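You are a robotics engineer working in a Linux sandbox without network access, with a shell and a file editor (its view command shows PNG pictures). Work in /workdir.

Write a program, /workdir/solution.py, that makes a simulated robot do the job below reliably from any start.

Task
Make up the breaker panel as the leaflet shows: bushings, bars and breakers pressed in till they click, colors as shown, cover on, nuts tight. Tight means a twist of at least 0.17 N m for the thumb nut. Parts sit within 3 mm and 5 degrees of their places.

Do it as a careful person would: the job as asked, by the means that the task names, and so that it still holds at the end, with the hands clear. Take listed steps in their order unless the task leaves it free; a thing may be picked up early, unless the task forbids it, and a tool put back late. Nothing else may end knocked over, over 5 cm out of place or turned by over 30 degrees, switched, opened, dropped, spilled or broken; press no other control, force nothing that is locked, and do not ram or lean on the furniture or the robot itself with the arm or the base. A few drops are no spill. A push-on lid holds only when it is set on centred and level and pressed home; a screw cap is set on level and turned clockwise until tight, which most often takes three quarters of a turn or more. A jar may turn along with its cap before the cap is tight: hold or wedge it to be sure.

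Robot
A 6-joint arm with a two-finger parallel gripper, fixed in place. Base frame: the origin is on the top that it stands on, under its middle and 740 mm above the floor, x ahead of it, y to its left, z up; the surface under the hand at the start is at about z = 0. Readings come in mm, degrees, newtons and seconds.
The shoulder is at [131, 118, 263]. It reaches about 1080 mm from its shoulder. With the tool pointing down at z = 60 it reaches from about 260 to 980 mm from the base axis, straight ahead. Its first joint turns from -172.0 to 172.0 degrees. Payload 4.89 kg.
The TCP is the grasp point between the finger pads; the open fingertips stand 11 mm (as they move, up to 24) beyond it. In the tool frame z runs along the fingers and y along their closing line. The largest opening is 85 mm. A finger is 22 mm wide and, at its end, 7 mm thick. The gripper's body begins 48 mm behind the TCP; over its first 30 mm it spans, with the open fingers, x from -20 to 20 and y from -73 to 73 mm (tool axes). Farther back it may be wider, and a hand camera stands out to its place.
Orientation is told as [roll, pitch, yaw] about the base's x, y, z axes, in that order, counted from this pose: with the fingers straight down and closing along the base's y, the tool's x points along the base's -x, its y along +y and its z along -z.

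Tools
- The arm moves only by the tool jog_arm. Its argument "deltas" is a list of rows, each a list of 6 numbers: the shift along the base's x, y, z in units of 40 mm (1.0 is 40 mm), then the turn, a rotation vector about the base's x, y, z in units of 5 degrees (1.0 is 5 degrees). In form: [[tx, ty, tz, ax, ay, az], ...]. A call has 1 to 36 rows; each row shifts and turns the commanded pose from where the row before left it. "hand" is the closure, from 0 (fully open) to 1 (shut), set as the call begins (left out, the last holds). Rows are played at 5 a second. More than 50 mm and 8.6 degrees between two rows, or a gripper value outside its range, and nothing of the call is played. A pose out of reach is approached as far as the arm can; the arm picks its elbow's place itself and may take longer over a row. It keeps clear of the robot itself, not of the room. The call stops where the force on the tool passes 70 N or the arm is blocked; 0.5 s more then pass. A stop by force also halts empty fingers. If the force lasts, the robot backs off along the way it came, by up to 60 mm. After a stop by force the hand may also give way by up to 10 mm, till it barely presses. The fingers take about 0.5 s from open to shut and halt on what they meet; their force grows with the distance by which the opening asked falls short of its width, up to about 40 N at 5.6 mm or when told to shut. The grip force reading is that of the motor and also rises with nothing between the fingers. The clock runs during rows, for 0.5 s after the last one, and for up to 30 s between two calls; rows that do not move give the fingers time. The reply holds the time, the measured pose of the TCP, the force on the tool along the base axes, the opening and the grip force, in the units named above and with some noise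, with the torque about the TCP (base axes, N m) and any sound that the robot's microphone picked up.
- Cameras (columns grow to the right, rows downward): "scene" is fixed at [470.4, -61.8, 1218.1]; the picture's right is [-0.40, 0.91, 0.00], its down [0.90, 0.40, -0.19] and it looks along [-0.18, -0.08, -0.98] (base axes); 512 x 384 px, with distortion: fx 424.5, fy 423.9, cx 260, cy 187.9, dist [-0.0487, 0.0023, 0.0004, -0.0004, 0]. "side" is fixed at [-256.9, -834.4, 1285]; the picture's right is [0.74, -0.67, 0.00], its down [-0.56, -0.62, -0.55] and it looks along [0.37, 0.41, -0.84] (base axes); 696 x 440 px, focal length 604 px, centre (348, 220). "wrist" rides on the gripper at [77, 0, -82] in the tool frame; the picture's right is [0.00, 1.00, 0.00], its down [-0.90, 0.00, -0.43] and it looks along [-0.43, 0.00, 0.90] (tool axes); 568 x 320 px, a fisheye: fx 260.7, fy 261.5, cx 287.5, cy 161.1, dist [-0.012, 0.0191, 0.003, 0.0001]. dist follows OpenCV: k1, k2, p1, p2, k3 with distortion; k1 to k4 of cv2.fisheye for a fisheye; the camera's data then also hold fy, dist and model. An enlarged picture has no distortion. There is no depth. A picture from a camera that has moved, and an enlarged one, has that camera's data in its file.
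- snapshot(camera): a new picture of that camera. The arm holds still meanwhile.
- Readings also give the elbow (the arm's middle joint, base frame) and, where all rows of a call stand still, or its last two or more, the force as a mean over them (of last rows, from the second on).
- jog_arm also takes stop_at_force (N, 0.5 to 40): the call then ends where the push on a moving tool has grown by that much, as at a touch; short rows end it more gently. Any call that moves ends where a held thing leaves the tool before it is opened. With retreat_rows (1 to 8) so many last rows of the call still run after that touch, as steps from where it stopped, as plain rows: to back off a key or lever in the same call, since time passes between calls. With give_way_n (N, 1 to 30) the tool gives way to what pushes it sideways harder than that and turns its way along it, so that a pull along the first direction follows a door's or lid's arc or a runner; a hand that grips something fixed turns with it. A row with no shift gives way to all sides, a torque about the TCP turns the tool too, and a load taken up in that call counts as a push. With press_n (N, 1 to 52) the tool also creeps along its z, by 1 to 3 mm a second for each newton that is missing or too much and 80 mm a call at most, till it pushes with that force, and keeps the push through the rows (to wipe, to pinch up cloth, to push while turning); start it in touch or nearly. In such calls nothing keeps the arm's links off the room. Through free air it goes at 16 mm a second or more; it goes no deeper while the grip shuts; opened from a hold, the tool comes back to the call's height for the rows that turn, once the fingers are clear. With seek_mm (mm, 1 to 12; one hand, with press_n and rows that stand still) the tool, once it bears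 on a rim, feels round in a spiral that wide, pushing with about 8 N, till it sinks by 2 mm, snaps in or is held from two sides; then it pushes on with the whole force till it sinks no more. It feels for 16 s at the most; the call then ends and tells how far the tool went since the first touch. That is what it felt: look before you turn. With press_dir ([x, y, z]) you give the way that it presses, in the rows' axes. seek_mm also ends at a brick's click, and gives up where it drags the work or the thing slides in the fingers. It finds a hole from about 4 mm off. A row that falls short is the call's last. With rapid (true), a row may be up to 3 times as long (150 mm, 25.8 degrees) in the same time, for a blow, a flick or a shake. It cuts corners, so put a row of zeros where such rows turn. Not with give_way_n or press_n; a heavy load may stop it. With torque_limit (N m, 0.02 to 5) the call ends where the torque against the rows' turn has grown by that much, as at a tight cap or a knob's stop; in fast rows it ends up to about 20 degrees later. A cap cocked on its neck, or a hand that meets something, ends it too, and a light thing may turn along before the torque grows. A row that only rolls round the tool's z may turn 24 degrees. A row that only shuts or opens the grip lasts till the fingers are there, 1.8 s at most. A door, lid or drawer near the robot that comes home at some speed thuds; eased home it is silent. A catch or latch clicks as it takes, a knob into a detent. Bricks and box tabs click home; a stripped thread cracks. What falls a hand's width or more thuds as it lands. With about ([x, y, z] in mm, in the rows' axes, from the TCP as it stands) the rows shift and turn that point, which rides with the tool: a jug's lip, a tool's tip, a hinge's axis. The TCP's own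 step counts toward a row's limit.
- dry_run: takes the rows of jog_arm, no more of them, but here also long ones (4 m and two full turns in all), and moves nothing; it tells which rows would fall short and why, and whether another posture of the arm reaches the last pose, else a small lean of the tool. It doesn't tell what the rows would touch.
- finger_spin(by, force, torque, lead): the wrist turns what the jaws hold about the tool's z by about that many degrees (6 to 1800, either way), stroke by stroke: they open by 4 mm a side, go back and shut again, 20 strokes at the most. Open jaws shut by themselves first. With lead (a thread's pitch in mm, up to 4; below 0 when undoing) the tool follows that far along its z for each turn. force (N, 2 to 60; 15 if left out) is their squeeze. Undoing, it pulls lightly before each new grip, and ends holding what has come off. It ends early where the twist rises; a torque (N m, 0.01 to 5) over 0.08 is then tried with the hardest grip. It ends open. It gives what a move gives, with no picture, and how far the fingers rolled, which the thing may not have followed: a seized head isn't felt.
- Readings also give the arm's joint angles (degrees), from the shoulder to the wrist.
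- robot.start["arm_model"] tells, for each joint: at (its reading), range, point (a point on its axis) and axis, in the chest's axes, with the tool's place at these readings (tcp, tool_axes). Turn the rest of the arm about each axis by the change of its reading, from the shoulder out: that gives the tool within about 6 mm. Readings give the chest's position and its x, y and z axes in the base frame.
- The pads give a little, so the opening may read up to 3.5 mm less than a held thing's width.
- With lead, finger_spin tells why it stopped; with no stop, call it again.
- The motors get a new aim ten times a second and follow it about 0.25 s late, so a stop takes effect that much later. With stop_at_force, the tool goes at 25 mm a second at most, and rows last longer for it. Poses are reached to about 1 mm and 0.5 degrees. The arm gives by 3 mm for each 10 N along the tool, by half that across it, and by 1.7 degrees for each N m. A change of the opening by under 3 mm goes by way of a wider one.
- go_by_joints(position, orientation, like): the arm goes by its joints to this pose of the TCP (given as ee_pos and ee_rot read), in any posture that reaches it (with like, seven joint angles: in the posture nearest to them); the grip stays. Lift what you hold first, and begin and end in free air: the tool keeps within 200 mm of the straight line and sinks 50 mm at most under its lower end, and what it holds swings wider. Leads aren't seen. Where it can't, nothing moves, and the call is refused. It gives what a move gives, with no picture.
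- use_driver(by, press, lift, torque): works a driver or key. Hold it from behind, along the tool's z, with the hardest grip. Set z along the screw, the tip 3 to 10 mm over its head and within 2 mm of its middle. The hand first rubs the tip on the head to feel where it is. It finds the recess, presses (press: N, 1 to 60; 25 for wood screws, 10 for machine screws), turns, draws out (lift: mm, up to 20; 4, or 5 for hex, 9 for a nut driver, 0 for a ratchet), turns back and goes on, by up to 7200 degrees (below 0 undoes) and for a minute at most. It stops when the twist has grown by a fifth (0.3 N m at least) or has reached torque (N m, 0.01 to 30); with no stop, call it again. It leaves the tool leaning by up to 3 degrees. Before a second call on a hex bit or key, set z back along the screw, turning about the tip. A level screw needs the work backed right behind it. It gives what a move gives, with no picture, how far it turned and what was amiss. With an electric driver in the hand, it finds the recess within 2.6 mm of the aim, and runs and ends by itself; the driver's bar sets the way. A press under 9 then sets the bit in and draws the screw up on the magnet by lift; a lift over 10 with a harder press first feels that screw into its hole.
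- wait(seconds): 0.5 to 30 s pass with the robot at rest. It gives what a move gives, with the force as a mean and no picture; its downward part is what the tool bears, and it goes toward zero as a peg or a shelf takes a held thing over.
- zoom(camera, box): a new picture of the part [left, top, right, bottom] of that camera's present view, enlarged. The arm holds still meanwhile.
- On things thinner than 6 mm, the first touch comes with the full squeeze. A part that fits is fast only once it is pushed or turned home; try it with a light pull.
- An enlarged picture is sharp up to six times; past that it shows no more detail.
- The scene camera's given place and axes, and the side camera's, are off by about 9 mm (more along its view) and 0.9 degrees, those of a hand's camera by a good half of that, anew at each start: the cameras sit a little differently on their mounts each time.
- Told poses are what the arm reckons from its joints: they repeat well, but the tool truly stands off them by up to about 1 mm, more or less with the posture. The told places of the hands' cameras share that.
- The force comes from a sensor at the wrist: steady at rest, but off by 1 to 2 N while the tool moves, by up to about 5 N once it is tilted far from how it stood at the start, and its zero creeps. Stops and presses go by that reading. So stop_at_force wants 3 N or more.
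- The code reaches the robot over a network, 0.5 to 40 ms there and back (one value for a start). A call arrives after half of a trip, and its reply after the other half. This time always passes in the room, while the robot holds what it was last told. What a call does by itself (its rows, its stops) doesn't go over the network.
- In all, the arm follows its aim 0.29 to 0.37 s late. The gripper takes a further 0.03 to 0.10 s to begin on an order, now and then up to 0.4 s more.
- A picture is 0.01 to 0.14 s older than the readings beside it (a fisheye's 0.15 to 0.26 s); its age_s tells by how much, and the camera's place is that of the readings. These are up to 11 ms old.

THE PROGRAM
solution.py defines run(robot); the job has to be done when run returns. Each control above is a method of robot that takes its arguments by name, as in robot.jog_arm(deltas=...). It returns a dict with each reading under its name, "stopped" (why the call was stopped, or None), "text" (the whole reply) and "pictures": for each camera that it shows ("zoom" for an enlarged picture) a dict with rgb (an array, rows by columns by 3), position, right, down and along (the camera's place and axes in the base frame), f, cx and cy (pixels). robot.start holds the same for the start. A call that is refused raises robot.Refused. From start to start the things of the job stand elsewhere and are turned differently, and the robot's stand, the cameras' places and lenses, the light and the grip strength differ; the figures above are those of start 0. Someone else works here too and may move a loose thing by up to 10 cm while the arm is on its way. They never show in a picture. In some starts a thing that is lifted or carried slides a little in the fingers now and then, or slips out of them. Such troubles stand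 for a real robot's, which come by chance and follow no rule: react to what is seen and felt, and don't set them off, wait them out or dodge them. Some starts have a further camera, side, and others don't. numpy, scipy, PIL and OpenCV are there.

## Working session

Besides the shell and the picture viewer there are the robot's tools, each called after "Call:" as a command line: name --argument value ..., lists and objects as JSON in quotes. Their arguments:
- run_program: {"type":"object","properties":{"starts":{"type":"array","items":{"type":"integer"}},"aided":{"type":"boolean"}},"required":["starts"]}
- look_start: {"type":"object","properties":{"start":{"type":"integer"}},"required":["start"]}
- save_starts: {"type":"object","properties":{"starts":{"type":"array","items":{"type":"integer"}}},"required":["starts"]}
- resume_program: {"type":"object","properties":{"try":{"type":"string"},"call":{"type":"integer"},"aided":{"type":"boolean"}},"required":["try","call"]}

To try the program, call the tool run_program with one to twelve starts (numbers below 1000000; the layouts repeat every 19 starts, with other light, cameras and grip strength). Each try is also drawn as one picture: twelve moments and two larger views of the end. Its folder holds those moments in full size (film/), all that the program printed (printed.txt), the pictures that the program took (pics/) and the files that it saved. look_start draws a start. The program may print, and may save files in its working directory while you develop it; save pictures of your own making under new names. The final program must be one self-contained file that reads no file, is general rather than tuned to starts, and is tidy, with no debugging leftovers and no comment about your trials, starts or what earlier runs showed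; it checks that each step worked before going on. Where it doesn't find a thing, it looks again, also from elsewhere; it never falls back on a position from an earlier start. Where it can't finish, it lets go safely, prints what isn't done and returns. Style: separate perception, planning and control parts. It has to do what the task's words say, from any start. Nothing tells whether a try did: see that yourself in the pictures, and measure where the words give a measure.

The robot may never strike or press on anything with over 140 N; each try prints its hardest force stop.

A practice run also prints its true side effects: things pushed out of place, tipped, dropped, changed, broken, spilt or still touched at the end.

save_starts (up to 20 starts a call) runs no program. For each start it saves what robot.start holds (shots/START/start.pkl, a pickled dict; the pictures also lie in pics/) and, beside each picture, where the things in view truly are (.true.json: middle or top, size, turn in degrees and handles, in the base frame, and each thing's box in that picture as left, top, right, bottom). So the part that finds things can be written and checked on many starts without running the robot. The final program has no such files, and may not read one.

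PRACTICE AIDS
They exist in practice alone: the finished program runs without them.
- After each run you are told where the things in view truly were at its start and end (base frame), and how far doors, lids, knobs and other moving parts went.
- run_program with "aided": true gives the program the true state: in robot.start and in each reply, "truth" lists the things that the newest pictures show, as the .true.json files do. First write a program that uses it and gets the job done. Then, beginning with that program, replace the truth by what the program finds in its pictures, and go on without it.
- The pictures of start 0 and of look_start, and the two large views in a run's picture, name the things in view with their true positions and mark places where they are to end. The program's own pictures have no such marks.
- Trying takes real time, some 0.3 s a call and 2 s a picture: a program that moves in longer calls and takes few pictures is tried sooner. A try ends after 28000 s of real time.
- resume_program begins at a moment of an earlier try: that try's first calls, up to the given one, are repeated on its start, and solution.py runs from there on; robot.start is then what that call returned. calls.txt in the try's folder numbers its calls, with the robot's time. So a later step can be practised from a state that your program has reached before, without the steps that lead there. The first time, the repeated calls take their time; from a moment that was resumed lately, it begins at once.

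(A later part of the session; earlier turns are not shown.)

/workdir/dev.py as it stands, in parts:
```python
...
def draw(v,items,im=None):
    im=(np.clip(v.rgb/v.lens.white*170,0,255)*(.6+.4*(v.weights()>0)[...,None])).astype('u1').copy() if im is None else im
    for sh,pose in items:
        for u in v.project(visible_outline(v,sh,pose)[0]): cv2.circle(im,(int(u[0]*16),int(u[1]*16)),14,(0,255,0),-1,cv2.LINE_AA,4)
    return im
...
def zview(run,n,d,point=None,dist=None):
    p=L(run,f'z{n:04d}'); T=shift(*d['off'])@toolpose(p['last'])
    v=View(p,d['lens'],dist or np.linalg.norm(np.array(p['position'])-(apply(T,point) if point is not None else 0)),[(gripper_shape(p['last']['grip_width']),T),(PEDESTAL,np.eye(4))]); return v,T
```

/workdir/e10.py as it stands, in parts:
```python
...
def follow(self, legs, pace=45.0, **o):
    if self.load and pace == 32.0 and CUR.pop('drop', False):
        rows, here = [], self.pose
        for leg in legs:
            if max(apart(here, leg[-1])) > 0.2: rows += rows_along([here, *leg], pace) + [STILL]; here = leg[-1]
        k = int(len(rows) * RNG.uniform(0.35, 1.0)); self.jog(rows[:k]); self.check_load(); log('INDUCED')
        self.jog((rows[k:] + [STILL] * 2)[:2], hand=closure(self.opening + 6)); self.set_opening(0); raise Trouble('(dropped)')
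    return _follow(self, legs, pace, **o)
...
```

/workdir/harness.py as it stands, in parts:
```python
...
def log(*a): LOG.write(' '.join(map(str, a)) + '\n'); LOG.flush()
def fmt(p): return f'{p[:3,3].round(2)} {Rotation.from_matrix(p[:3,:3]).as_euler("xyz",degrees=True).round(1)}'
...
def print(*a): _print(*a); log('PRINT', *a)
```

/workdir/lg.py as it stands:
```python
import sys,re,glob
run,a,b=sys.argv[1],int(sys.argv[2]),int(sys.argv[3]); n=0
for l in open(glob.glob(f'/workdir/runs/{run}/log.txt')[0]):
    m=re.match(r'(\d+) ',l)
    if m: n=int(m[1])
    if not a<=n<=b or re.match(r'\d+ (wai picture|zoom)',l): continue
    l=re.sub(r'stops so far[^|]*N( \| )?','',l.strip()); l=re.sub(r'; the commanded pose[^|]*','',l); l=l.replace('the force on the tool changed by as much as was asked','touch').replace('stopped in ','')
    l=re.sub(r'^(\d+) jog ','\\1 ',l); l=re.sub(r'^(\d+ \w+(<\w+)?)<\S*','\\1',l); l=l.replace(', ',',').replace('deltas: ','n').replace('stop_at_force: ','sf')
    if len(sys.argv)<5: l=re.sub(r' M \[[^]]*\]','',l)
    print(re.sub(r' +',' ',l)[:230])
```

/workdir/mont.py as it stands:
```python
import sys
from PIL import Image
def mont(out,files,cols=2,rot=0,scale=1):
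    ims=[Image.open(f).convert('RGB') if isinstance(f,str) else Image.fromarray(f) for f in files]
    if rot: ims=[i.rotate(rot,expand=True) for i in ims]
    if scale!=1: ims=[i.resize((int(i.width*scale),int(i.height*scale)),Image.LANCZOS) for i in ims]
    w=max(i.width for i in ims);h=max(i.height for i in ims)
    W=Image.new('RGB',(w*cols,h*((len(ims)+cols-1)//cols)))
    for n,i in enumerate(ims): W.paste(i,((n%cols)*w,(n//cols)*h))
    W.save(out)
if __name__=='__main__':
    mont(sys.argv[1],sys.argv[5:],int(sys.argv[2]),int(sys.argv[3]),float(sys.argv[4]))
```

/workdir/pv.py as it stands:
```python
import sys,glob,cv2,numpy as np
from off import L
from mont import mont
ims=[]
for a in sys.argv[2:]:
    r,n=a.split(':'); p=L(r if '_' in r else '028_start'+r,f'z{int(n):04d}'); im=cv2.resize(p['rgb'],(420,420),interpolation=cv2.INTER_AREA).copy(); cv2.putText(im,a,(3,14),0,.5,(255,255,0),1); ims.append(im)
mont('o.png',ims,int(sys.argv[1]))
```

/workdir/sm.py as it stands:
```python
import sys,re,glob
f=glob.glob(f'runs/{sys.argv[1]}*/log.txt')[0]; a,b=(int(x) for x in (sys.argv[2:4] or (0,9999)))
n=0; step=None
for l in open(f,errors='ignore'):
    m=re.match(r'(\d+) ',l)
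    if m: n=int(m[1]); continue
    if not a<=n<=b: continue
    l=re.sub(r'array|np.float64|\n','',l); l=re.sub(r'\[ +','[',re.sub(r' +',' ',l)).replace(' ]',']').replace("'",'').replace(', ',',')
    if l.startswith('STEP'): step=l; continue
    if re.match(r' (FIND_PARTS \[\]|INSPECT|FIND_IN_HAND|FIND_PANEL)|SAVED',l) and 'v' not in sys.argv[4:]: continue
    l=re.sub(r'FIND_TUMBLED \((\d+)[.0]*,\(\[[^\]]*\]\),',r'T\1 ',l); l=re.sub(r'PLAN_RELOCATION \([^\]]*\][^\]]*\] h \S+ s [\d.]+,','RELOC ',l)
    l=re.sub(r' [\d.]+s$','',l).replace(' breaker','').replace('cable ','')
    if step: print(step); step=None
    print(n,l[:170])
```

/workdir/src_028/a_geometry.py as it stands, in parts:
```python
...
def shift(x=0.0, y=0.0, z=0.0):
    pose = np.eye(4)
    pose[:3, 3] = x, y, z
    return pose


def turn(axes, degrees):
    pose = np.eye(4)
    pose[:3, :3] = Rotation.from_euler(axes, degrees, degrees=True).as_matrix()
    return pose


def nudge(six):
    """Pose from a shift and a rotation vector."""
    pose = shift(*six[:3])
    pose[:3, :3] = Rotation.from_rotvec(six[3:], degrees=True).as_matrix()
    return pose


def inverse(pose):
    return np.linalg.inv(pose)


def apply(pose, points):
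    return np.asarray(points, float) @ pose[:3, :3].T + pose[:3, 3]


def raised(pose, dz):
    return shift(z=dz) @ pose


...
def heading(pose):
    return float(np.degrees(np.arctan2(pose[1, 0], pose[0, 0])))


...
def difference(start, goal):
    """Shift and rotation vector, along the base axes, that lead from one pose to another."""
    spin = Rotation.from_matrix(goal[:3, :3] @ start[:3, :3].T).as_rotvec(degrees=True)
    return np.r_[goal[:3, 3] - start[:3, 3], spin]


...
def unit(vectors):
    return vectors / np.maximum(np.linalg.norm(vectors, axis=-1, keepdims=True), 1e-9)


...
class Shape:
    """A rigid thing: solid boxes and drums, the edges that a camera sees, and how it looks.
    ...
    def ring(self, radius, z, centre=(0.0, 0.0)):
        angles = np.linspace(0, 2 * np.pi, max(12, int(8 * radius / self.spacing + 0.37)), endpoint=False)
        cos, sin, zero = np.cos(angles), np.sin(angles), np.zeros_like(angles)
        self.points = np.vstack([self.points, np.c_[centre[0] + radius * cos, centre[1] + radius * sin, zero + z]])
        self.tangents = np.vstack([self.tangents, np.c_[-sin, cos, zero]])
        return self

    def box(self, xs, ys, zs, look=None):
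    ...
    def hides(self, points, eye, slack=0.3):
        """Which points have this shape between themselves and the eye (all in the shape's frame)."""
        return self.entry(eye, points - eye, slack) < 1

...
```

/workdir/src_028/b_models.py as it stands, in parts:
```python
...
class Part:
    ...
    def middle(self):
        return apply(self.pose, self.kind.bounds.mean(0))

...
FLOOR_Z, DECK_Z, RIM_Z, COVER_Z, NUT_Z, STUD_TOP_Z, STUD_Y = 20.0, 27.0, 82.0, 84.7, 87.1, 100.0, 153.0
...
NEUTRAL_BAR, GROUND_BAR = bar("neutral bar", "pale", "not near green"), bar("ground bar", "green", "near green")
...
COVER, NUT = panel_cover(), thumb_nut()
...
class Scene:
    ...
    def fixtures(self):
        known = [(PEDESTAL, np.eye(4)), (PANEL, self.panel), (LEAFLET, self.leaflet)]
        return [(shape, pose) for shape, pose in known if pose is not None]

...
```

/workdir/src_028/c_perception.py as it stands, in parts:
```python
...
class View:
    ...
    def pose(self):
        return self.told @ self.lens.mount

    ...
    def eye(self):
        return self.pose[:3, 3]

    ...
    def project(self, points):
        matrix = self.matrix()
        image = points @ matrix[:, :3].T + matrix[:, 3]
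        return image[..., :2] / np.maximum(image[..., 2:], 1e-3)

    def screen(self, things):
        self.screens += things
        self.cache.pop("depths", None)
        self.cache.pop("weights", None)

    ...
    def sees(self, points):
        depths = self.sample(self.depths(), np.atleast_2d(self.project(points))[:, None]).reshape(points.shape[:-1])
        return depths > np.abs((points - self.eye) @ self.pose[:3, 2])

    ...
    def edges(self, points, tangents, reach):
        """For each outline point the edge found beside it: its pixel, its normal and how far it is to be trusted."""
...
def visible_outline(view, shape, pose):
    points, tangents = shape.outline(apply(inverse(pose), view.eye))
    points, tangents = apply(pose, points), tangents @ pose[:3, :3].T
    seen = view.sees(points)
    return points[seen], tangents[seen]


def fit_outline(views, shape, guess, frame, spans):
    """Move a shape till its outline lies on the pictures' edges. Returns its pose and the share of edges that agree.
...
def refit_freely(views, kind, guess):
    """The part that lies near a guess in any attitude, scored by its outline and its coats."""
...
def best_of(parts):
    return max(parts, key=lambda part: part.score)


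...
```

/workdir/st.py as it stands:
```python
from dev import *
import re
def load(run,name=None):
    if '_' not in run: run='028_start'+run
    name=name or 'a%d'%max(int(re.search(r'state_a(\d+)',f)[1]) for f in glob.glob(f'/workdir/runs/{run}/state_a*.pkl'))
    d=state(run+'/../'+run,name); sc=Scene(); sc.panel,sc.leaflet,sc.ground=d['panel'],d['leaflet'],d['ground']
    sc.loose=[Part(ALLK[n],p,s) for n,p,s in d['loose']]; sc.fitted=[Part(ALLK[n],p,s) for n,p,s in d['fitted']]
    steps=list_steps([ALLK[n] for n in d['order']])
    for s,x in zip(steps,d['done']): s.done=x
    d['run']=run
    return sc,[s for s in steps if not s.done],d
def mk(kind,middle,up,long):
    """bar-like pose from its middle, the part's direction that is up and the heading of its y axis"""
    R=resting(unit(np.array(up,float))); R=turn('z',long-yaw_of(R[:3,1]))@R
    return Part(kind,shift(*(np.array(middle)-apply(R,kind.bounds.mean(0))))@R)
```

```bash
cd /workdir && cat > t16.py <<'E'
from st import *
ims=[]
for run in ['028_start%d'%i for i in (39,41,42,43,45,47,48,50)]:
    sc,steps,d=load(run); out=[]
    txt=open(f'runs/{run}/log.txt').read()
    ns=[int(n) for n in re.findall(r'^(\d+) zoom picture<nut_height',txt,re.M)][:10 if '39' not in run else 3]
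    for n in ns:
        v,T=zview(run,n,d,dist=150); sgn=1 if T[1,3]>-190 else -1
        seat=sc.panel@shift(0,sgn*STUD_Y,NUT_Z)
        v,T=zview(run,n,d,dist=np.linalg.norm(v.eye-apply(seat,[0,0,10])))
        g=raised(seat,3); p,a=fit_outline([v],NUT.shape,g,g,(0.5,0.5,6,0,0,0))
        fr=shift(*g[:3,3])@turn('z',heading(T))
        p2,a2=fit_outline([v],NUT.shape,g,fr,(0.3,2,6,0,0,0))
        out.append(f'{n}: {(inverse(seat)@p)[2,3]:.2f}/{a:.2f} {(inverse(fr)@p2)[:2,3].round(1)} {(inverse(seat)@p2)[2,3]:.2f}/{a2:.2f}')
        if n in(574,532): ims+= [draw(v,[(NUT.shape,p)]),draw(v,[(NUT.shape,p2)])]
    print(run,' | '.join(out))
mont('o.png',[cv2.resize(i,(420,420)) for i in ims],4)
E
python t16.py
```

```text
028_start39 574: 1.13/0.46 [0.  2.5] 3.98/1.00 | 618: 1.57/0.45 [0.  2.6] 4.18/0.99 | 667: 1.56/0.45 [-0.   2.7] 4.19/1.00
028_start41 532: -3.98/0.96 [0.1 0.1] -4.05/0.95 | 589: -3.67/0.95 [-0. -0.] -3.63/0.95 | 708: 4.78/0.97 [-0.1  0.3] 4.82/0.97 | 750: 1.32/1.00 [-0.1  0.5] 1.51/0.99 | 762: 0.37/0.98 [-0.   0.4] 0.33/0.97 | 777: -0.15/0.99 [-0.   0.3] -0.09/0.99 | 834: 4.52/1.00 [-0.1  0.1] 4.64/1.00 | 874: 1.56/1.00 [-0.   0.2] 1.58/1.00 | 888: 0.48/0.99 [ 0.  -0.1] 0.50/0.99 | 905: -0.11/0.99 [-0. -0.] -0.07/0.99
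028_start42 743: 5.45/0.93 [-0.1 -0.1] 5.57/0.92 | 791: 1.01/0.93 [-0.1 -0.2] 1.17/0.93 | 799: 0.47/0.94 [-0.1 -0.1] 0.61/0.94 | 806: 0.23/0.97 [-0.1 -0.3] 0.34/0.96 | 877: 4.82/0.98 [-0.1 -0. ] 4.94/0.98 | 919: 1.37/1.00 [-0.  0.] 1.40/0.99 | 931: 0.28/0.99 [-0.1  0. ] 0.51/1.00 | 938: 0.15/1.00 [-0.  -0.1] 0.23/1.00
028_start43 1001: 4.17/0.99 [0.1 1. ] 3.91/0.97 | 1003: 4.15/0.99 [0.1 1. ] 3.87/0.96 | 1005: 4.10/0.99 [0.1 1. ] 3.89/0.96 | 1041: 1.28/1.00 [0.1 0.9] 1.16/1.00 | 1043: 1.22/0.99 [0.1 0.9] 1.21/0.99 | 1045: 1.29/0.99 [0.  0.9] 1.18/0.99 | 1055: 0.48/0.95 [0.1 1.1] 0.36/0.95 | 1072: -0.24/0.99 [0. 1.] -0.32/1.00 | 1114: 4.49/0.98 [0.1 0.1] 4.38/0.97 | 1154: 1.28/0.99 [0.  0.3] 1.22/0.99
028_start45 469: 4.71/0.97 [-0.1  0.3] 4.92/0.97 | 511: 0.89/0.99 [-0.   0.3] 0.93/0.99 | 517: 0.40/0.98 [-0.1  0.3] 0.57/0.98 | 530: 0.01/0.97 [-0.1  0.2] 0.03/0.98 | 561: 5.16/0.93 [-0.1 -0.1] 5.30/0.99 | 607: 1.03/0.99 [ 0.  -0.2] 1.00/0.99 | 615: 0.58/1.00 [-0.1 -0.2] 0.69/1.00 | 634: -0.10/0.97 [ 0.  -0.4] -0.14/0.97
028_start47 927: 4.66/1.00 [-0.   0.3] 4.71/1.00 | 969: 1.54/0.99 [-0.   0.3] 1.54/0.99 | 983: 0.28/0.98 [0.  0.4] 0.19/0.98 | 1035: -0.07/0.97 [-0.1  0.2] 0.03/0.97 | 1048: -0.27/0.99 [-0.   0.3] -0.22/0.99 | 1118: 4.80/0.98 [-0.  0.] 4.81/0.98 | 1160: 1.06/0.99 [-0.  -0.1] 1.08/0.99 | 1168: 0.63/0.98 [-0.  -0.1] 0.62/0.98 | 1172: 0.44/0.98 [0.1 0.2] 0.38/0.98 | 1189: -0.06/0.97 [-0.   0.1] -0.04/0.98
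028_start48 903: 5.03/0.99 [-0.1  1.1] 4.74/0.98 | 947: 1.53/0.95 [0.1 1. ] 1.25/0.97 | 959: 0.51/1.00 [0.  1.2] 0.36/1.00 | 972: 0.20/1.00 [0.  1.1] 0.13/1.00 | 1029: 4.62/1.00 [-0.   0.6] 4.52/1.00 | 1069: 1.12/1.00 [-0.   0.3] 1.14/1.00 | 1079: 0.18/1.00 [-0.   0.3] 0.13/1.00 | 1090: -0.33/1.00 [0.  0.3] -0.41/1.00
028_start50 737: 5.17/1.00 [-0.  -0.1] 5.19/1.00 | 783: 1.08/0.99 [-0.  -0.1] 1.06/1.00 | 793: 0.25/0.99 [-0.  -0.3] 0.16/1.00 | 800: 0.26/0.99 [ 0.  -0.2] 0.23/0.99 | 836: 5.14/1.00 [-0.   0.7] 5.23/0.98 | 882: 1.62/1.00 [-0.   0.2] 1.60/1.00 | 896: 0.59/1.00 [-0.   0.3] 0.64/1.00 | 900: 0.61/1.00 [-0.1  0.6] 0.58/0.99 | 905: 0.19/1.00 [0.  0.3] 0.17/1.00
```

View /workdir/o.png

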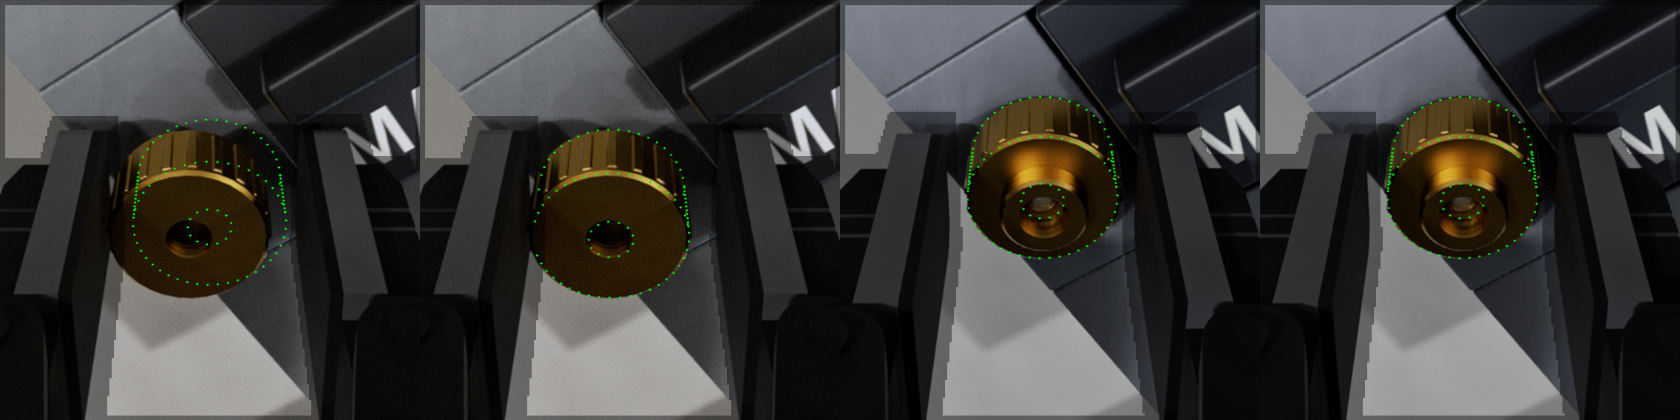

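```bash
cd /workdir && python - <<'E'
from st import *
for r in range(39,51):
    sc,steps,d=load(str(r)); print(r,fmt(sc.panel),d['off'].round(2),difference(np.eye(4),d['mount']).round(2))
E
python lg.py 028_start39 505 575 | grep -v settle | cut -c1-200; grep -h "hardest" runs/028_start39/log.txt | tail -1 | cut -c1-300; ls runs/028_start39/pics | head -3; ls runs/028_start39/film
```

```text
39 [ 292.76 -192.01   -0.59] -0.09 [-0.76 -0.64  0.03] [  0.2   -3.05 -13.85  -0.22   0.13   0.53]
40 [ 293.73 -188.79    0.32] 0.08 [-0.11  0.97  0.07] [-1.95 -3.96 -6.28 -0.48 -0.11 -0.45]
41 [ 293.6  -189.81    0.69] 0.10 [-0.59  0.5   0.13] [-0.08 -1.94 -9.52 -0.09  0.64 -0.05]
42 [ 293.83 -190.78    0.85] 0.08 [-0.61 -0.92  0.07] [-0.94  2.04  0.33  0.07 -0.59  0.45]
43 [ 294.67 -190.91    0.91] 0.14 [ 0.85 -0.72  0.07] [-5.52  2.33 -7.53  0.51  0.31 -0.49]
44 [ 293.35 -189.64    0.61] 0.13 [-0.68  0.65  0.01] [ 3.37 -1.61  0.21  0.07  0.31 -0.43]
45 [ 292.74 -189.62    0.31] 0.03 [-0.73 -0.1   0.04] [-1.51 -0.12  0.61 -0.15  0.45 -0.29]
46 [ 293.86 -191.02    1.05] -0.00 [-0.13 -0.9  -0.03] [ 3.29  5.35 -8.45  0.09  0.24  0.84]
47 [ 293.82 -191.54    0.74] 0.05 [-0.15 -1.13  0.11] [ 3.78 -3.71  6.44 -0.37 -0.07 -0.23]
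48 [ 292.97 -190.16    0.82] 0.09 [-0.91  0.14  0.11] [ 2.33  5.57 -2.59 -0.12  0.19 -0.08]
49 [ 294.69 -188.83    1.22] 0.03 [0.58 0.69 0.03] [ 1.74  2.38 -3.39 -0.02  0.48  0.16]
50 [ 293.71 -190.72    1.19] 0.01 [-0.37 -0.63  0.02] [-0.09  3.63 -9.93 -0.03 -0.24 -0.44]
FIND_IN_HAND ('yellow breaker',[-0.2,0.0,0.1,-0.1,0.3,-0.0]) 0.1s
506 move {n2} t895 [293.1,-321.4,187.3] [0.0,0.0,-89.5] F [0.5,-0.5,-1.4] w 44.8
507 touch {n17,sf7} t899 [293.3,-320.9,126.1] [0.0,0.1,-90.0] F [0.4,-0.5,-0.6] w 44.8
509 move {n2} t900 [293.1,-318.7,124.6] [0.0,0.1,-90.0] F [0.4,-0.6,-0.6] w 44.8
510 touch<click_in {n12,sf12} t903 [293.5,-317.6,103.5] [0.0,-0.1,-89.8] F [0.6,1.8,-1.9] w 44.8 heard: snap | row 12: touch
511 set_opening<let_go {n2,hand: 0.36} t904 [293.5,-318.5,104.6] [0.0,-0.1,-89.8] F [0.75,-0.35,-0.13] w 54.3
512 touch<let_go {n7,sf12} t906 [293.7,-318.5,124.8] [0.0,-0.1,-89.8] F [0.0,-1.2,-0.2] w 54.3
STEP 16 cover on the studs
SAVED a18 at call 512 real 1194
513 travel {n20,hand: 0.63} t912 [306.1,233.6,118.3] [0.0,0.0,-87.9] F [0.1,-0.9,0.1] w 31.3
INSPECT cover [272.3 231.1 10.2] up [0. 0. 1.] h 2 s 0.66 0.2s
516 move {n2} t914 [305.9,232.4,118.3] [0.0,0.0,-87.9] F [0.3,-0.6,0.1] w 31.3
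517 touch {n24,sf7} t919 [305.8,232.9,28.0] [-0.1,0.0,-88.4] F [-0.1,-1.1,0.6] w 31.3
518 set_opening<grasp {n2,hand: 1.0} t920 [305.7,232.9,27.6] [-0.1,-0.1,-88.4] F [-0.2,-1.02,2.24] w 12.7
FIND_IN_HAND ('cover',[0.5,-0.5,0.8,0.4,-0.1,0.2]) 0.9s
525 touch<carry {n9,sf20} t927 [306.1,232.6,58.8] [0.0,-0.1,-88.4] F [0.2,-0.7,-4.8] w 12.7
526 travel {n24} t932 [333.0,-191.7,137.0] [-0.2,-0.1,-90.4] F [0.3,-0.6,-4.2] w 12.7
FIND_IN_HAND ('cover',[0.9,0.2,0.7,-0.3,0.3,0.4]) 0.6s
531 move {n2} t936 [333.2,-191.7,136.8] [-0.4,-0.2,-89.9] F [0.8,-0.7,-4.3] w 12.7
532 touch {n1,sf7} t937 [333.4,-191.4,133.7] [-0.1,-0.7,-89.9] F [0.3,-0.6,-4.4] w 12.7
536 touch<slip_over_studs {n14,sf13} t943 [333.8,-192.5,112.7] [-0.5,-0.2,-89.9] F [0.0,0.4,2.6] w 12.7
537 set_opening<let_go {n2,hand: 0.76} t945 [333.8,-192.4,112.7] [-0.5,-0.3,-89.9] F [0.39,-0.94,-0.4] w 20.8
538 touch<let_go {n7,sf12} t947 [333.5,-191.9,130.3] [-0.5,-0.3,-89.9] F [0.2,-0.7,-0.2] w 20.8
STEP 17 thumb nut on the left stud
SAVED a19 at call 538 real 1250
539 travel {n18,hand: 0.53} t952 [552.2,125.4,121.7] [0.1,13.8,-15.2] F [1.4,-1.3,-0.4] w 40.8
INSPECT thumb nut [544.4 127.3 6.7] up [0. 0. 1.] h 0 s 0.91 0.3s
542 move {n2} t954 [551.1,126.5,121.8] [0.1,13.8,-15.3] F [1.7,-1.5,-0.6] w 40.8
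543 touch {n24,sf7} t960 [551.5,127.0,31.4] [-0.1,14.2,-14.8] F [1.1,-1.4,0.0] w 40.8
548 set_opening<grasp {n2,hand: 1.0} t964 [551.0,127.1,31.2] [0.1,13.7,-14.7] F [1.18,-1.11,-0.47] w 21.9
FIND_IN_HAND ('thumb nut',[0.1,-0.8,0.9,-0.1,2.5,0.0]) 0.1s
555 touch<carry {n9,sf20} t970 [551.0,126.9,61.4] [0.1,13.8,-14.7] F [1.3,-1.0,-1.3] w 21.9
556 travel {n20} t974 [297.4,-43.3,138.5] [0.2,13.9,-54.9] F [1.4,-1.4,-0.5] w 21.9
FIND_IN_HAND ('thumb nut',[-1.2,0.3,1.7,-0.1,-4.7,-0.0]) 0.1s
559 move {n2} t977 [297.8,-45.9,138.2] [-0.2,18.6,-55.1] F [2.2,-0.8,-1.0] w 21.9
560 touch {n1,sf7} t978 [297.8,-44.9,141.1] [0.3,18.3,-54.4] F [2.4,-0.8,-1.0] w 21.9
561 touch<slip_over_studs {n14,sf5} t980 [297.7,-44.3,130.1] [0.3,18.3,-54.4] F [1.3,-1.2,-0.6] w 21.9 row 8: touch
562 press<slip_over_studs {n5,press_n: 5,seek_mm: 3.0} t985 [297.9,-43.4,126.6] [-0.5,17.9,-54.8] F [1.16,-0.96,3.5] w 21.9 the tool went since the first touch: [0.1,0.4,-0.1] | row 5: it sank and bea
563 set_opening<let_go {n2,hand: 0.66} t986 [297.9,-43.4,126.5] [-0.5,17.9,-54.8] F [1.88,-1.05,0.11] w 29.7
564 touch<let_go {n7,sf12} t988 [297.7,-43.1,146.6] [-0.5,17.8,-54.8] F [1.6,-1.3,-0.9] w 29.7
565 travel {n7} t990 [338.5,-192.2,248.9] [0.3,0.3,-59.6] F [0.3,-0.4,0.1] w 29.7
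566 go_ flip<travel<tighten<fit_nut<fit {} t995 [338.6,-191.0,249.2] [-0.1,0.2,120.6] F [0.9,-1.0,0.4] w 29.7
567 travel {n7,hand: 0.65} t997 [293.7,-39.1,147.3] [0.0,-0.3,145.5] F [-0.2,-1.3,0.2] w 29.7
568 move {n2} t998 [294.0,-37.8,147.1] [0.4,0.0,146.0] F [0.2,-0.8,-0.1] w 29.7
569 touch {n9,sf7} t1000 [293.9,-38.0,116.9] [-0.3,0.0,146.0] F [0.5,-0.5,0.6] w 29.7
NUT_HEIGHT None 0.2s
PRINT thumb nut on the left stud: the nut isn't on its stud
575 set_opening<let_go {n2,hand: 0.58} t1005 [294.0,-38.1,116.7] [0.4,0.0,146.0] F [0.65,-0.89,0.31] w 35.6
000_scene.json
000_scene.png
000_side.json
00_0s.png
01_54s.png
02_115s.png
03_264s.png
04_417s.png
05_644s.png
06_888s.png
07_1094s.png
08_1353s.png
09_1852s.png
10_2287s.png
11_2705s.png
```

```bash
cd /workdir && for f in runs/028*/log.txt; do echo -n "$(echo $f | cut -c15-16): "; grep -E "^PRINT" $f | sed -E 's/^PRINT //; s/ (in|on) (hole|its|slot|the) [^:]*:/:/; s/the [a-z]+ [a-z]+ slipped out of the fingers/SLIP/; s/the cover slipped out of the fingers/SLIP/; s/the fingers missed.*/miss/; s/the .* is no longer where it was/gone/; s/[a-z]+ (breaker|bushing|nut)/\1/; s/\(dropped\)/IND/' | cut -c1-45 | uniq -c | awk '{$1=($1>1)?$1"x":""; printf "%s;", $0}' | cut -c1-420; echo; done
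```

```text
39:  breaker: SLIP;24x nut: the nut isn't on its stud; stopped: the nut on the left stud doesn't wor; Not done: nut on the left stud; thumb nut on;

40:  bushing: IND; breaker: IND; breaker: miss; breaker: IND; stopped: DEV TIME LIMIT; Not done: breaker in slot 7; yellow breaker i;

41:  nut: IND;2x nut: the nut doesn't get tight; nut: the arm fell short by 42 mm and 15 degre; nut: miss; The panel is made up.;

42:  bushing: miss; neutral bar: it didn't click; ground bar: SLIP; ground bar: it didn't click; The panel is made up.;

43:  searching: no station to look from; bushing: miss; bushing: IND; breaker: IND; nut: gone; The panel is made up.;

44:  neutral bar: miss; neutral bar: SLIP;19x searching: no station to look from; searching: the arm was stopped: stopped in ro;14x searching: no station to look from; searching: the arm was stopped: stopped in ro;2x searching: no station to look from; neutral bar: miss; stopped: the neutral bar can't be got hold of; Not done: neutral bar in its seat; ground bar;

45:  The panel is made up.;

46:  neutral bar: IND; searching: go_by_joints was refused: it found; stopped: the neutral bar can't be got hold of; Not done: neutral bar in its seat; ground bar;

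47:  ground bar: miss; breaker: SLIP; breaker: miss;2x breaker: SLIP; nut: the nut doesn't get tight;2x nut: gone; The panel is made up.;

48:  ground bar: it didn't click; The panel is made up.;

49:  bushing: miss; neutral bar: IND; neutral bar: miss; stopped: the neutral bar can't be got hold of; Not done: neutral bar in its seat; ground bar;

50:  ground bar: IND; breaker: SLIP; breaker: IND; cover: IND; The panel is made up.;
```

```bash
cd /workdir && python sm.py 028_start49 150 900 | cut -c1-190 | tail -32; python sm.py 028_start46 100 900 | tail -8;  python sm.py 028_start44 100 1900 | grep -v "no station" | tail -12; cat t15.py
```

```text
201 INDUCED
203 PRINT neutral bar in its seat: (dropped)
219  T150 neutral bar [236.8 -172.4 39.] up [0.95 -0. 0.3] h -176 s 0.68)
228  T36 neutral bar [235.2 -172.7 36.2] up [1. -0.01 0.04] h -163 s 0.80)
228  RELOC ((22.00000000000002),False,[243. -204.28 60.27] [12.7 0. 93.3],[448.06 233.19 34.23] [-0. 0.6 31.1],([1.,-0.,0.])))
237 PRINT neutral bar in its seat: the fingers missed the neutral bar
253  T150 neutral bar [238.5 -172.1 36.1] up [-0.96 0. -0.28] h -178 s 0.68)
262  T36 neutral bar [238.5 -172.3 35.1] up [0.95 -0.01 -0.3] h 1 s 0.55)
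274  T150 neutral bar [238.3 -172.1 35.6] up [-0.96 0.01 -0.28] h -179 s 0.64)
283  T36 neutral bar [238.9 -172.4 33.2] up [-0.99 0.01 -0.17] h -180 s 0.50)
295  T150 neutral bar [238.4 -172.1 36.3] up [-0.95 0. -0.3] h -178 s 0.70)
304  T36 neutral bar [239.7 -171.9 39.5] up [0.99 0.13 -0.06] h 68 s 0.53)
304  FIND_PARTS [yellow [297.5 -416.8 38.2] up [0. 0. 1.] h 2 s 0.95]
304  T150 yellow [297.7 -417.3 36.8] up [0. -0. 1.] h 2 s 0.80)
304  RELOC None)
304  PLAN_DRAG ([244.43 -178.08 68.95] [0. 20. -44.],([-22.5 ,38.97,0.]))
322  T150 neutral bar [228.4 -138.3 33.2] up [-0.96 -0.11 -0.26] h -147 s 0.70)
331  T36 neutral bar [228.1 -139. 33.2] up [0.94 0.08 -0.33] h 24 s 0.67)
331  RELOC None)
331  PLAN_DRAG ([228.06 -139. 72.97] [0. 0. -9.6],([-7.81,-44.32,0.]))
353  T150 neutral bar [213.8 -170.6 36.6] up [0.97 0.01 0.24] h 5 s 0.64)
362  T36 neutral bar [223.9 -169.6 36.1] up [-1. 0. 0.04] h 12 s 0.71)
362  RELOC None)
362  PLAN_DRAG ([231.83 -171.83 67.09] [0. 20. -16.],([-7.81,-44.32,0.]))
380  T150 neutral bar [215.6 -207.1 41.6] up [-0.99 -0.11 0.01] h -81 s 0.47)
389  T36 neutral bar [215.8 -207.3 36.6] up [-0.99 0.1 -0.02] h 103 s 0.59)
389  RELOC None)
389  PLAN_DRAG None
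389  RELOC None)
389  PLAN_DRAG None
389 PRINT stopped: the neutral bar cant be got hold of
390 PRINT Not done: neutral bar in its seat; ground bar in its seat; main in slot 1; red in slot 3; yellow in slot 5; blue in slot 6; white in slot 7; yellow in slot 8; green
187  T150 neutral bar [241.6 -224.6 32.8] up [-0.26 -0. -0.97] h 179 s 0.65)
196  T36 neutral bar [242.6 -224.7 33.] up [0.33 -0. -0.94] h -1 s 0.72)
196  RELOC None)
196  PLAN_DRAG None
196  RELOC None)
196  PLAN_DRAG None
196 PRINT stopped: the neutral bar cant be got hold of
197 PRINT Not done: neutral bar in its seat; ground bar in its seat; main in slot 1; red in slot 3; yellow in slot 5; blue in slot 6; white in slot 7; yellow in slot 8; green
702  RELOC ((15.999999999999975),False,[204.63 327.41 39.1] [12.1 0. 84.3],[499.94 199.97 28.31] [0. -0.2 24.4],([0.,0.,1.])))
707 PRINT neutral bar in its seat: the fingers missed the neutral bar
722  T150 neutral bar [230.3 332. -3.6] up [1. -0.01 0.01] h 42 s 0.66)
731  T36 neutral bar [229.9 331.9 -4.3] up [1. 0. 0.06] h -7 s 0.58)
731  T150 cover [275.4 227.1 11.6] up [-0.01 -0. 1.] h -6 s 0.57)
740  T36 cover [275.9 227.1 11.2] up [-0.01 -0. 1.] h -6 s 0.64)
740  RELOC None)
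740  PLAN_DRAG None
740  RELOC None)
740  PLAN_DRAG None
740 PRINT stopped: the neutral bar cant be got hold of
741 PRINT Not done: neutral bar in its seat; ground bar in its seat; main in slot 1; red in slot 3; yellow in slot 5; blue in slot 6; white in slot 7; yellow in slot 8; green
from st import *
for run,part in (('46',None),('49',None),('44',mk(NEUTRAL_BAR,[132.6,-268.5,7.5],[1,0,.06],-5))):
    sc,steps,d=load(run,'a8' if run=='44' else None)
    if part: sc.loose.append(part)
    part=[p for p in sc.loose if not sc.stands(p)][-1]; print(run,part.middle,part.pose[2,:3])
    sp=functools.lru_cache()(lambda o:Space(sc.things(),o)); rows=[]
    for c,p in pinches(part):
        T=part.pose@p.grasp; s=sp(round(p.opening)); g=min(s.hand_gap(backed(T,dz)) for dz in (0,12,25,40))
        rows.append((g,p,T))
    rows.sort(key=lambda r:-r[0]); ok=[r for r in rows if r[0]>1.5]; print(len(rows),len(ok),np.array([r[0] for r in rows[:5]]))
    arm=[(r,f) for r in ok for f in (False,True) if sp(round(r[1].opening)).gap(r[2],f)>0]; print('arm ok',len(arm))
    print('take',[(round(r[0],1),f,(r[2]@TOOL_DOWN)[:3,2].round(2).tolist(),Transfer(part,r[1],f).can_take(sc)) for r,f in arm[:8]])
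```

```bash
cd /workdir && grep -E "zoom" runs/028_start49/log.txt | awk '$1>=219 && $1<=390 {printf "%s ",$1}'; python pv.py 4 49:222 49:225 49:256 49:262 49:386 49:389 46:190 46:196; python lg.py 028_start49 229 238
```

```text
219 222 225 228 244 247 250 253 256 259 262 265 268 271 274 277 280 283 286 289 292 295 298 301 304 313 316 319 322 325 328 331 344 347 350 353 356 359 362 371 374 377 380 383 386 389 229 travel {n22,hand: 0.53} t496 [252.1,-204.6,150.3] [12.9,-0.3,93.5] F [0.4,-0.5,1.0] w 40.9
230 move {n2} t497 [251.6,-203.7,150.4] [12.7,0.2,93.5] F [0.3,-0.7,0.7] w 40.9
231 touch {n14,sf7} t501 [251.6,-205.2,100.1] [12.7,0.2,92.9] F [0.3,-0.4,1.1] w 40.9
232 touch {n12,sf7} t504 [242.3,-205.7,60.5] [12.3,-0.1,93.4] F [0.2,-0.6,1.2] w 40.9
233 settle<lower {n1} t505 [241.9,-204.8,60.4] [12.7,0.1,93.5] F [0.0,-0.3,1.2] w 40.9
234 settle<lower {n1} t506 [243.1,-204.7,60.3] [12.9,-0.3,93.1] F [0.1,-0.1,1.0] w 40.9
235 settle<lower {n1} t506 [242.9,-204.8,60.3] [12.9,-0.2,93.1] F [0.3,0.1,1.2] w 40.9
236 settle<lower {n1} t507 [241.7,-205.1,60.3] [12.2,0.1,93.1] F [0.0,0.4,0.9] w 40.9
237 set_opening<grasp {n2,hand: 1.0} t509 [241.2,-206.1,63.8] [12.9,0.0,93.0] F [-1.04,0.77,11.63] w 12.3
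PRINT neutral bar in its seat: the fingers missed the neutral bar
238 ease<let_go {n1} t510 [241.1,-205.8,64.3] [12.8,0.0,93.2] F [-3.1,-1.2,0.7] w 12.3
```

View /workdir/o.png

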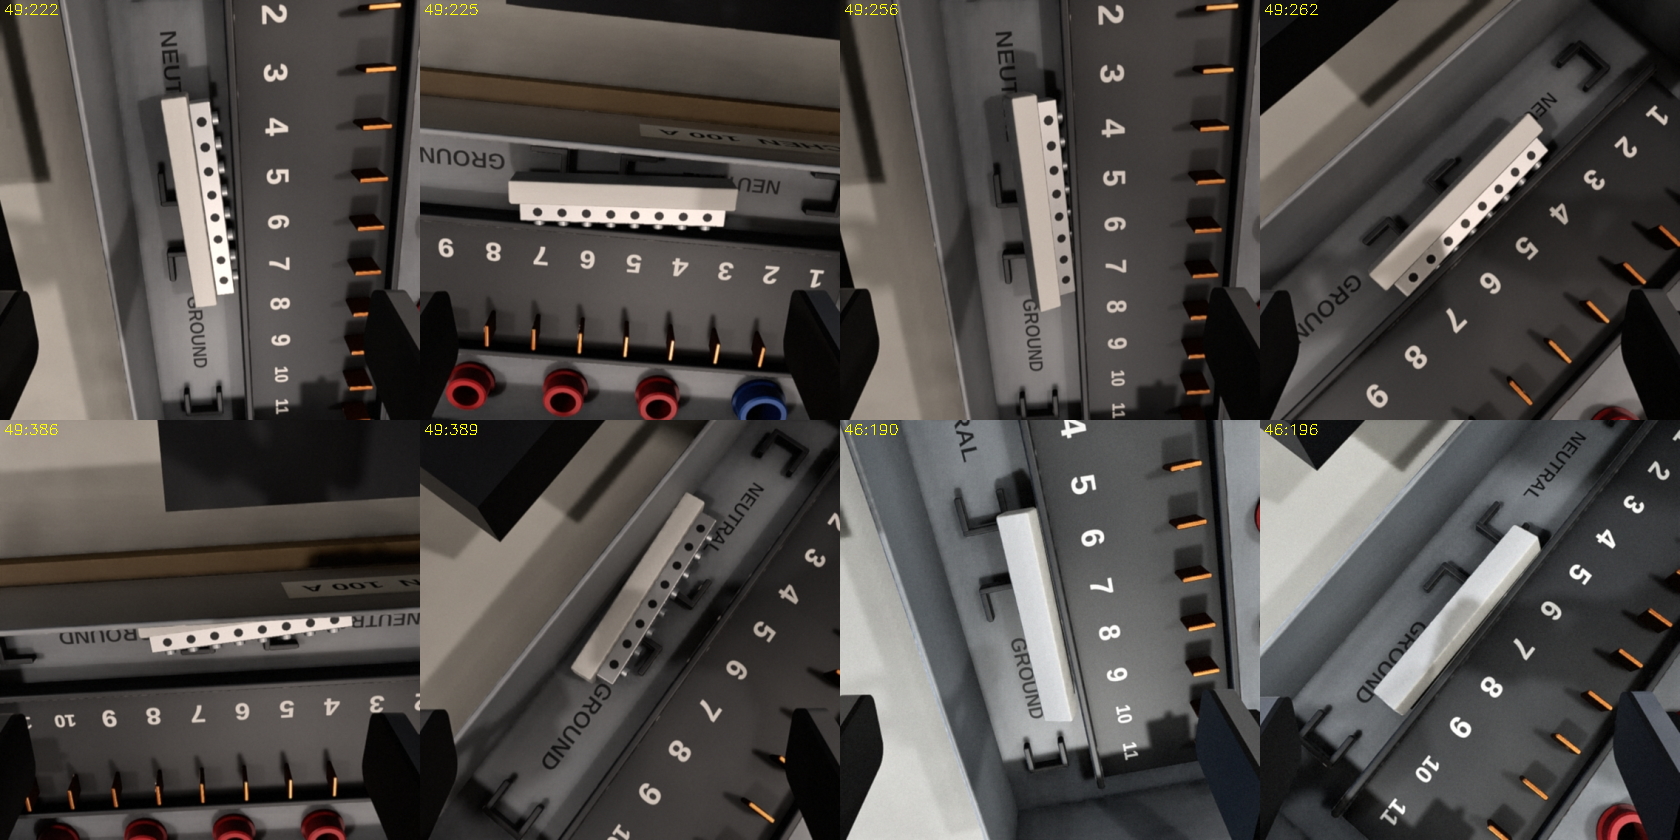

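```bash
cd /workdir && cat > t17.py <<'E'
from st import *
import json
print([ (t.get('name'),t.get('size')) for t in (lambda j: j['things'] if isinstance(j,dict) else j)(json.load(open(glob.glob('shots/0/pics/*scene.true.json')[0])))][:20])
sc,steps,d=load('49')
ns=[222,225,228,210]
mid=np.array([235.2,-172.7,36.2])
vs=[]
for n in ns:
    v,T=zview('028_start49',n,d,dist=200); v,T=zview('028_start49',n,d,dist=np.linalg.norm(v.eye-mid)); v.screen(sc.fixtures()); vs.append(v)
best=best_of([refit_freely(vs,NEUTRAL_BAR,mk(NEUTRAL_BAR,mid,[s,0,0.04],l).pose) for s in (1,-1) for l in (2,182)])
print(best.middle,best.pose[2,:3],best.score)
ims=[]
for v in vs[:3]:
    c=v.project(best.middle[None])[0]; k=3; 
    im=cv2.resize((np.clip(v.rgb/v.lens.white*150,0,255)).astype('u1'),None,fx=k,fy=k,interpolation=cv2.INTER_CUBIC)
    for u in v.project(visible_outline(v,NEUTRAL_BAR.shape,best.pose)[0]): cv2.circle(im,(int((u[0]+.5)*k),int((u[1]+.5)*k)),2,(0,255,0),-1)
    r=int(62*v.pixels_per_mm*k); im=cv2.getRectSubPix(im,(2*r,2*r),tuple(map(float,c*k))); ims.append(cv2.resize(im,(660,660),interpolation=cv2.INTER_AREA))
mont('o.png',ims,3); pickle.dump(best.pose,open('cache/bar49.pkl','wb'))
E
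python t17.py
```

```text
[('panel cover', [334.0, 214.0, 23.0]), ('feeder bushing', [34.0, 34.0, 22.0]), ('cable bushing', [28.0, 28.0, 22.0]), ('cable bushing', [28.0, 28.0, 22.0]), ('cable bushing', [28.0, 28.0, 22.0]), ('cable bushing', [28.0, 28.0, 22.0]), ('neutral bar', [110.0, 16.0, 22.0]), ('ground bar', [110.0, 16.0, 22.0]), ('main breaker', [50.0, 76.0, 74.0]), ('red breaker', [50.0, 76.0, 74.0]), ('yellow breaker', [25.0, 76.0, 74.0]), ('blue breaker', [25.0, 76.0, 74.0]), ('white breaker', [25.0, 76.0, 74.0]), ('yellow breaker', [25.0, 76.0, 74.0]), ('green breaker', [25.0, 76.0, 74.0]), ('blue breaker', [25.0, 76.0, 74.0])]
[ 235.02 -172.73   35.81] [-1.    0.01  0.02] 0.7649439287215027
```

View /workdir/o.png

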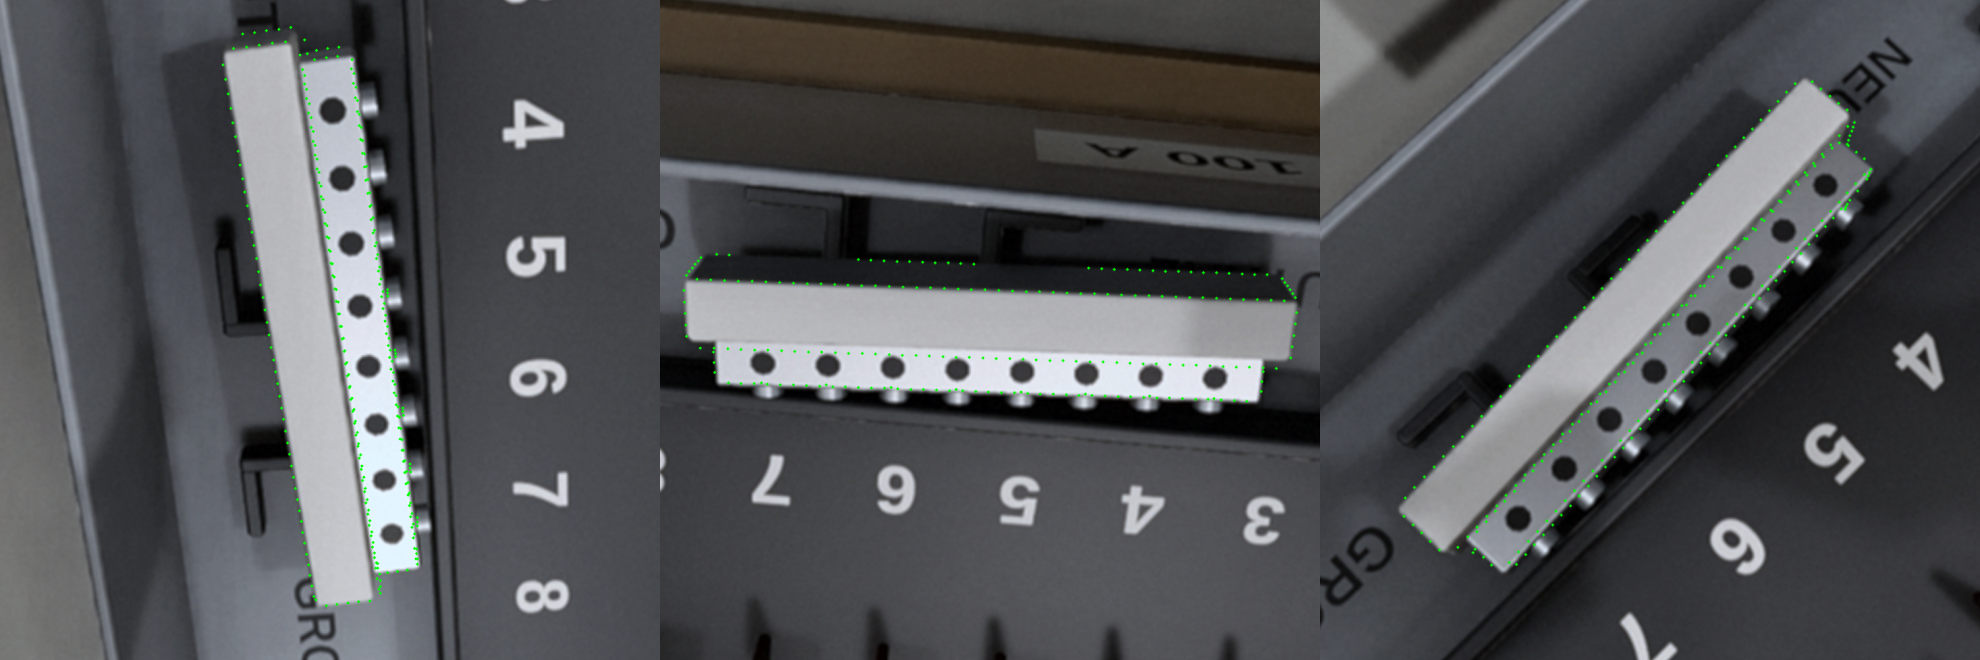

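```bash
cd /workdir && cat >> t17.py <<'E'
def shape_of(q,holes=True):
    bw,bl,hb,sw,sl,st,hr,hz,hy=q
    s=Shape(2.5).box((-bw,bw),(-bl,bl),(0,hb)).box((-sw,sw),(-sl,sl),(hb,st))
    for sx in (-1,1):
        for y in np.linspace(-hy,hy,8):
            r=Shape(2.5).ring(hr,0); M=shift(sx*(sw+.05),y,hz)@turn('y',90)
            s.points=np.vstack([s.points,apply(M,r.points)]); s.tangents=np.vstack([s.tangents,r.tangents@M[:3,:3].T])
    return s
q=np.array([8,55,12,5,51,22,2.2,17,42.5]); six=np.zeros(6); P=best.pose
for reach in (2,1.4,1,.8,.8):
    s0=shape_of(q); data=[]
    for v in vs[:3]:
        pose=P@nudge(six); eye=apply(inverse(pose),v.eye)
        seen=~s0.hides(s0.points,eye)&v.sees(apply(pose,s0.points))&(np.abs((unit(eye-s0.points)*s0.tangents).sum(1))<.95)
        data.append((v,seen,*v.edges(apply(pose,s0.points[seen]),s0.tangents[seen]@pose[:3,:3].T,reach)))
    J=np.array([(shape_of(q+1e-4*e).points-s0.points)/1e-4 for e in np.eye(9)])
    def f(x):
        pts=s0.points+np.tensordot(x[:9],J,1); pose=P@nudge(x[9:])
        return np.concatenate([((v.project(apply(pose,pts[seen]))-px)*n).sum(1)/v.pixels_per_mm*t for v,seen,px,n,t in data]+[x[:9]*.1])
    r=least_squares(f,np.r_[np.zeros(9),six],loss='cauchy',f_scale=.25); q=q+r.x[:9]; six=r.x[9:]; print(q,six,np.median(abs(r.fun)))
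E
python t17.py | tail -3
```

```text
[ 6.8  54.86 11.45  4.65 50.75 21.8   2.05 16.92 42.04] [-1.42  0.02 -0.38  0.04  4.68 -0.33] 0.09786300668222656
[ 6.69 54.92 11.47  4.75 50.74 21.73  2.05 16.92 42.03] [-1.48  0.03 -0.41  0.05  4.95 -0.34] 0.09517289585469457
[ 6.68 54.92 11.46  4.74 50.74 21.72  2.05 16.92 42.03] [-1.48  0.02 -0.41  0.04  4.96 -0.32] 0.09469357928495523
```

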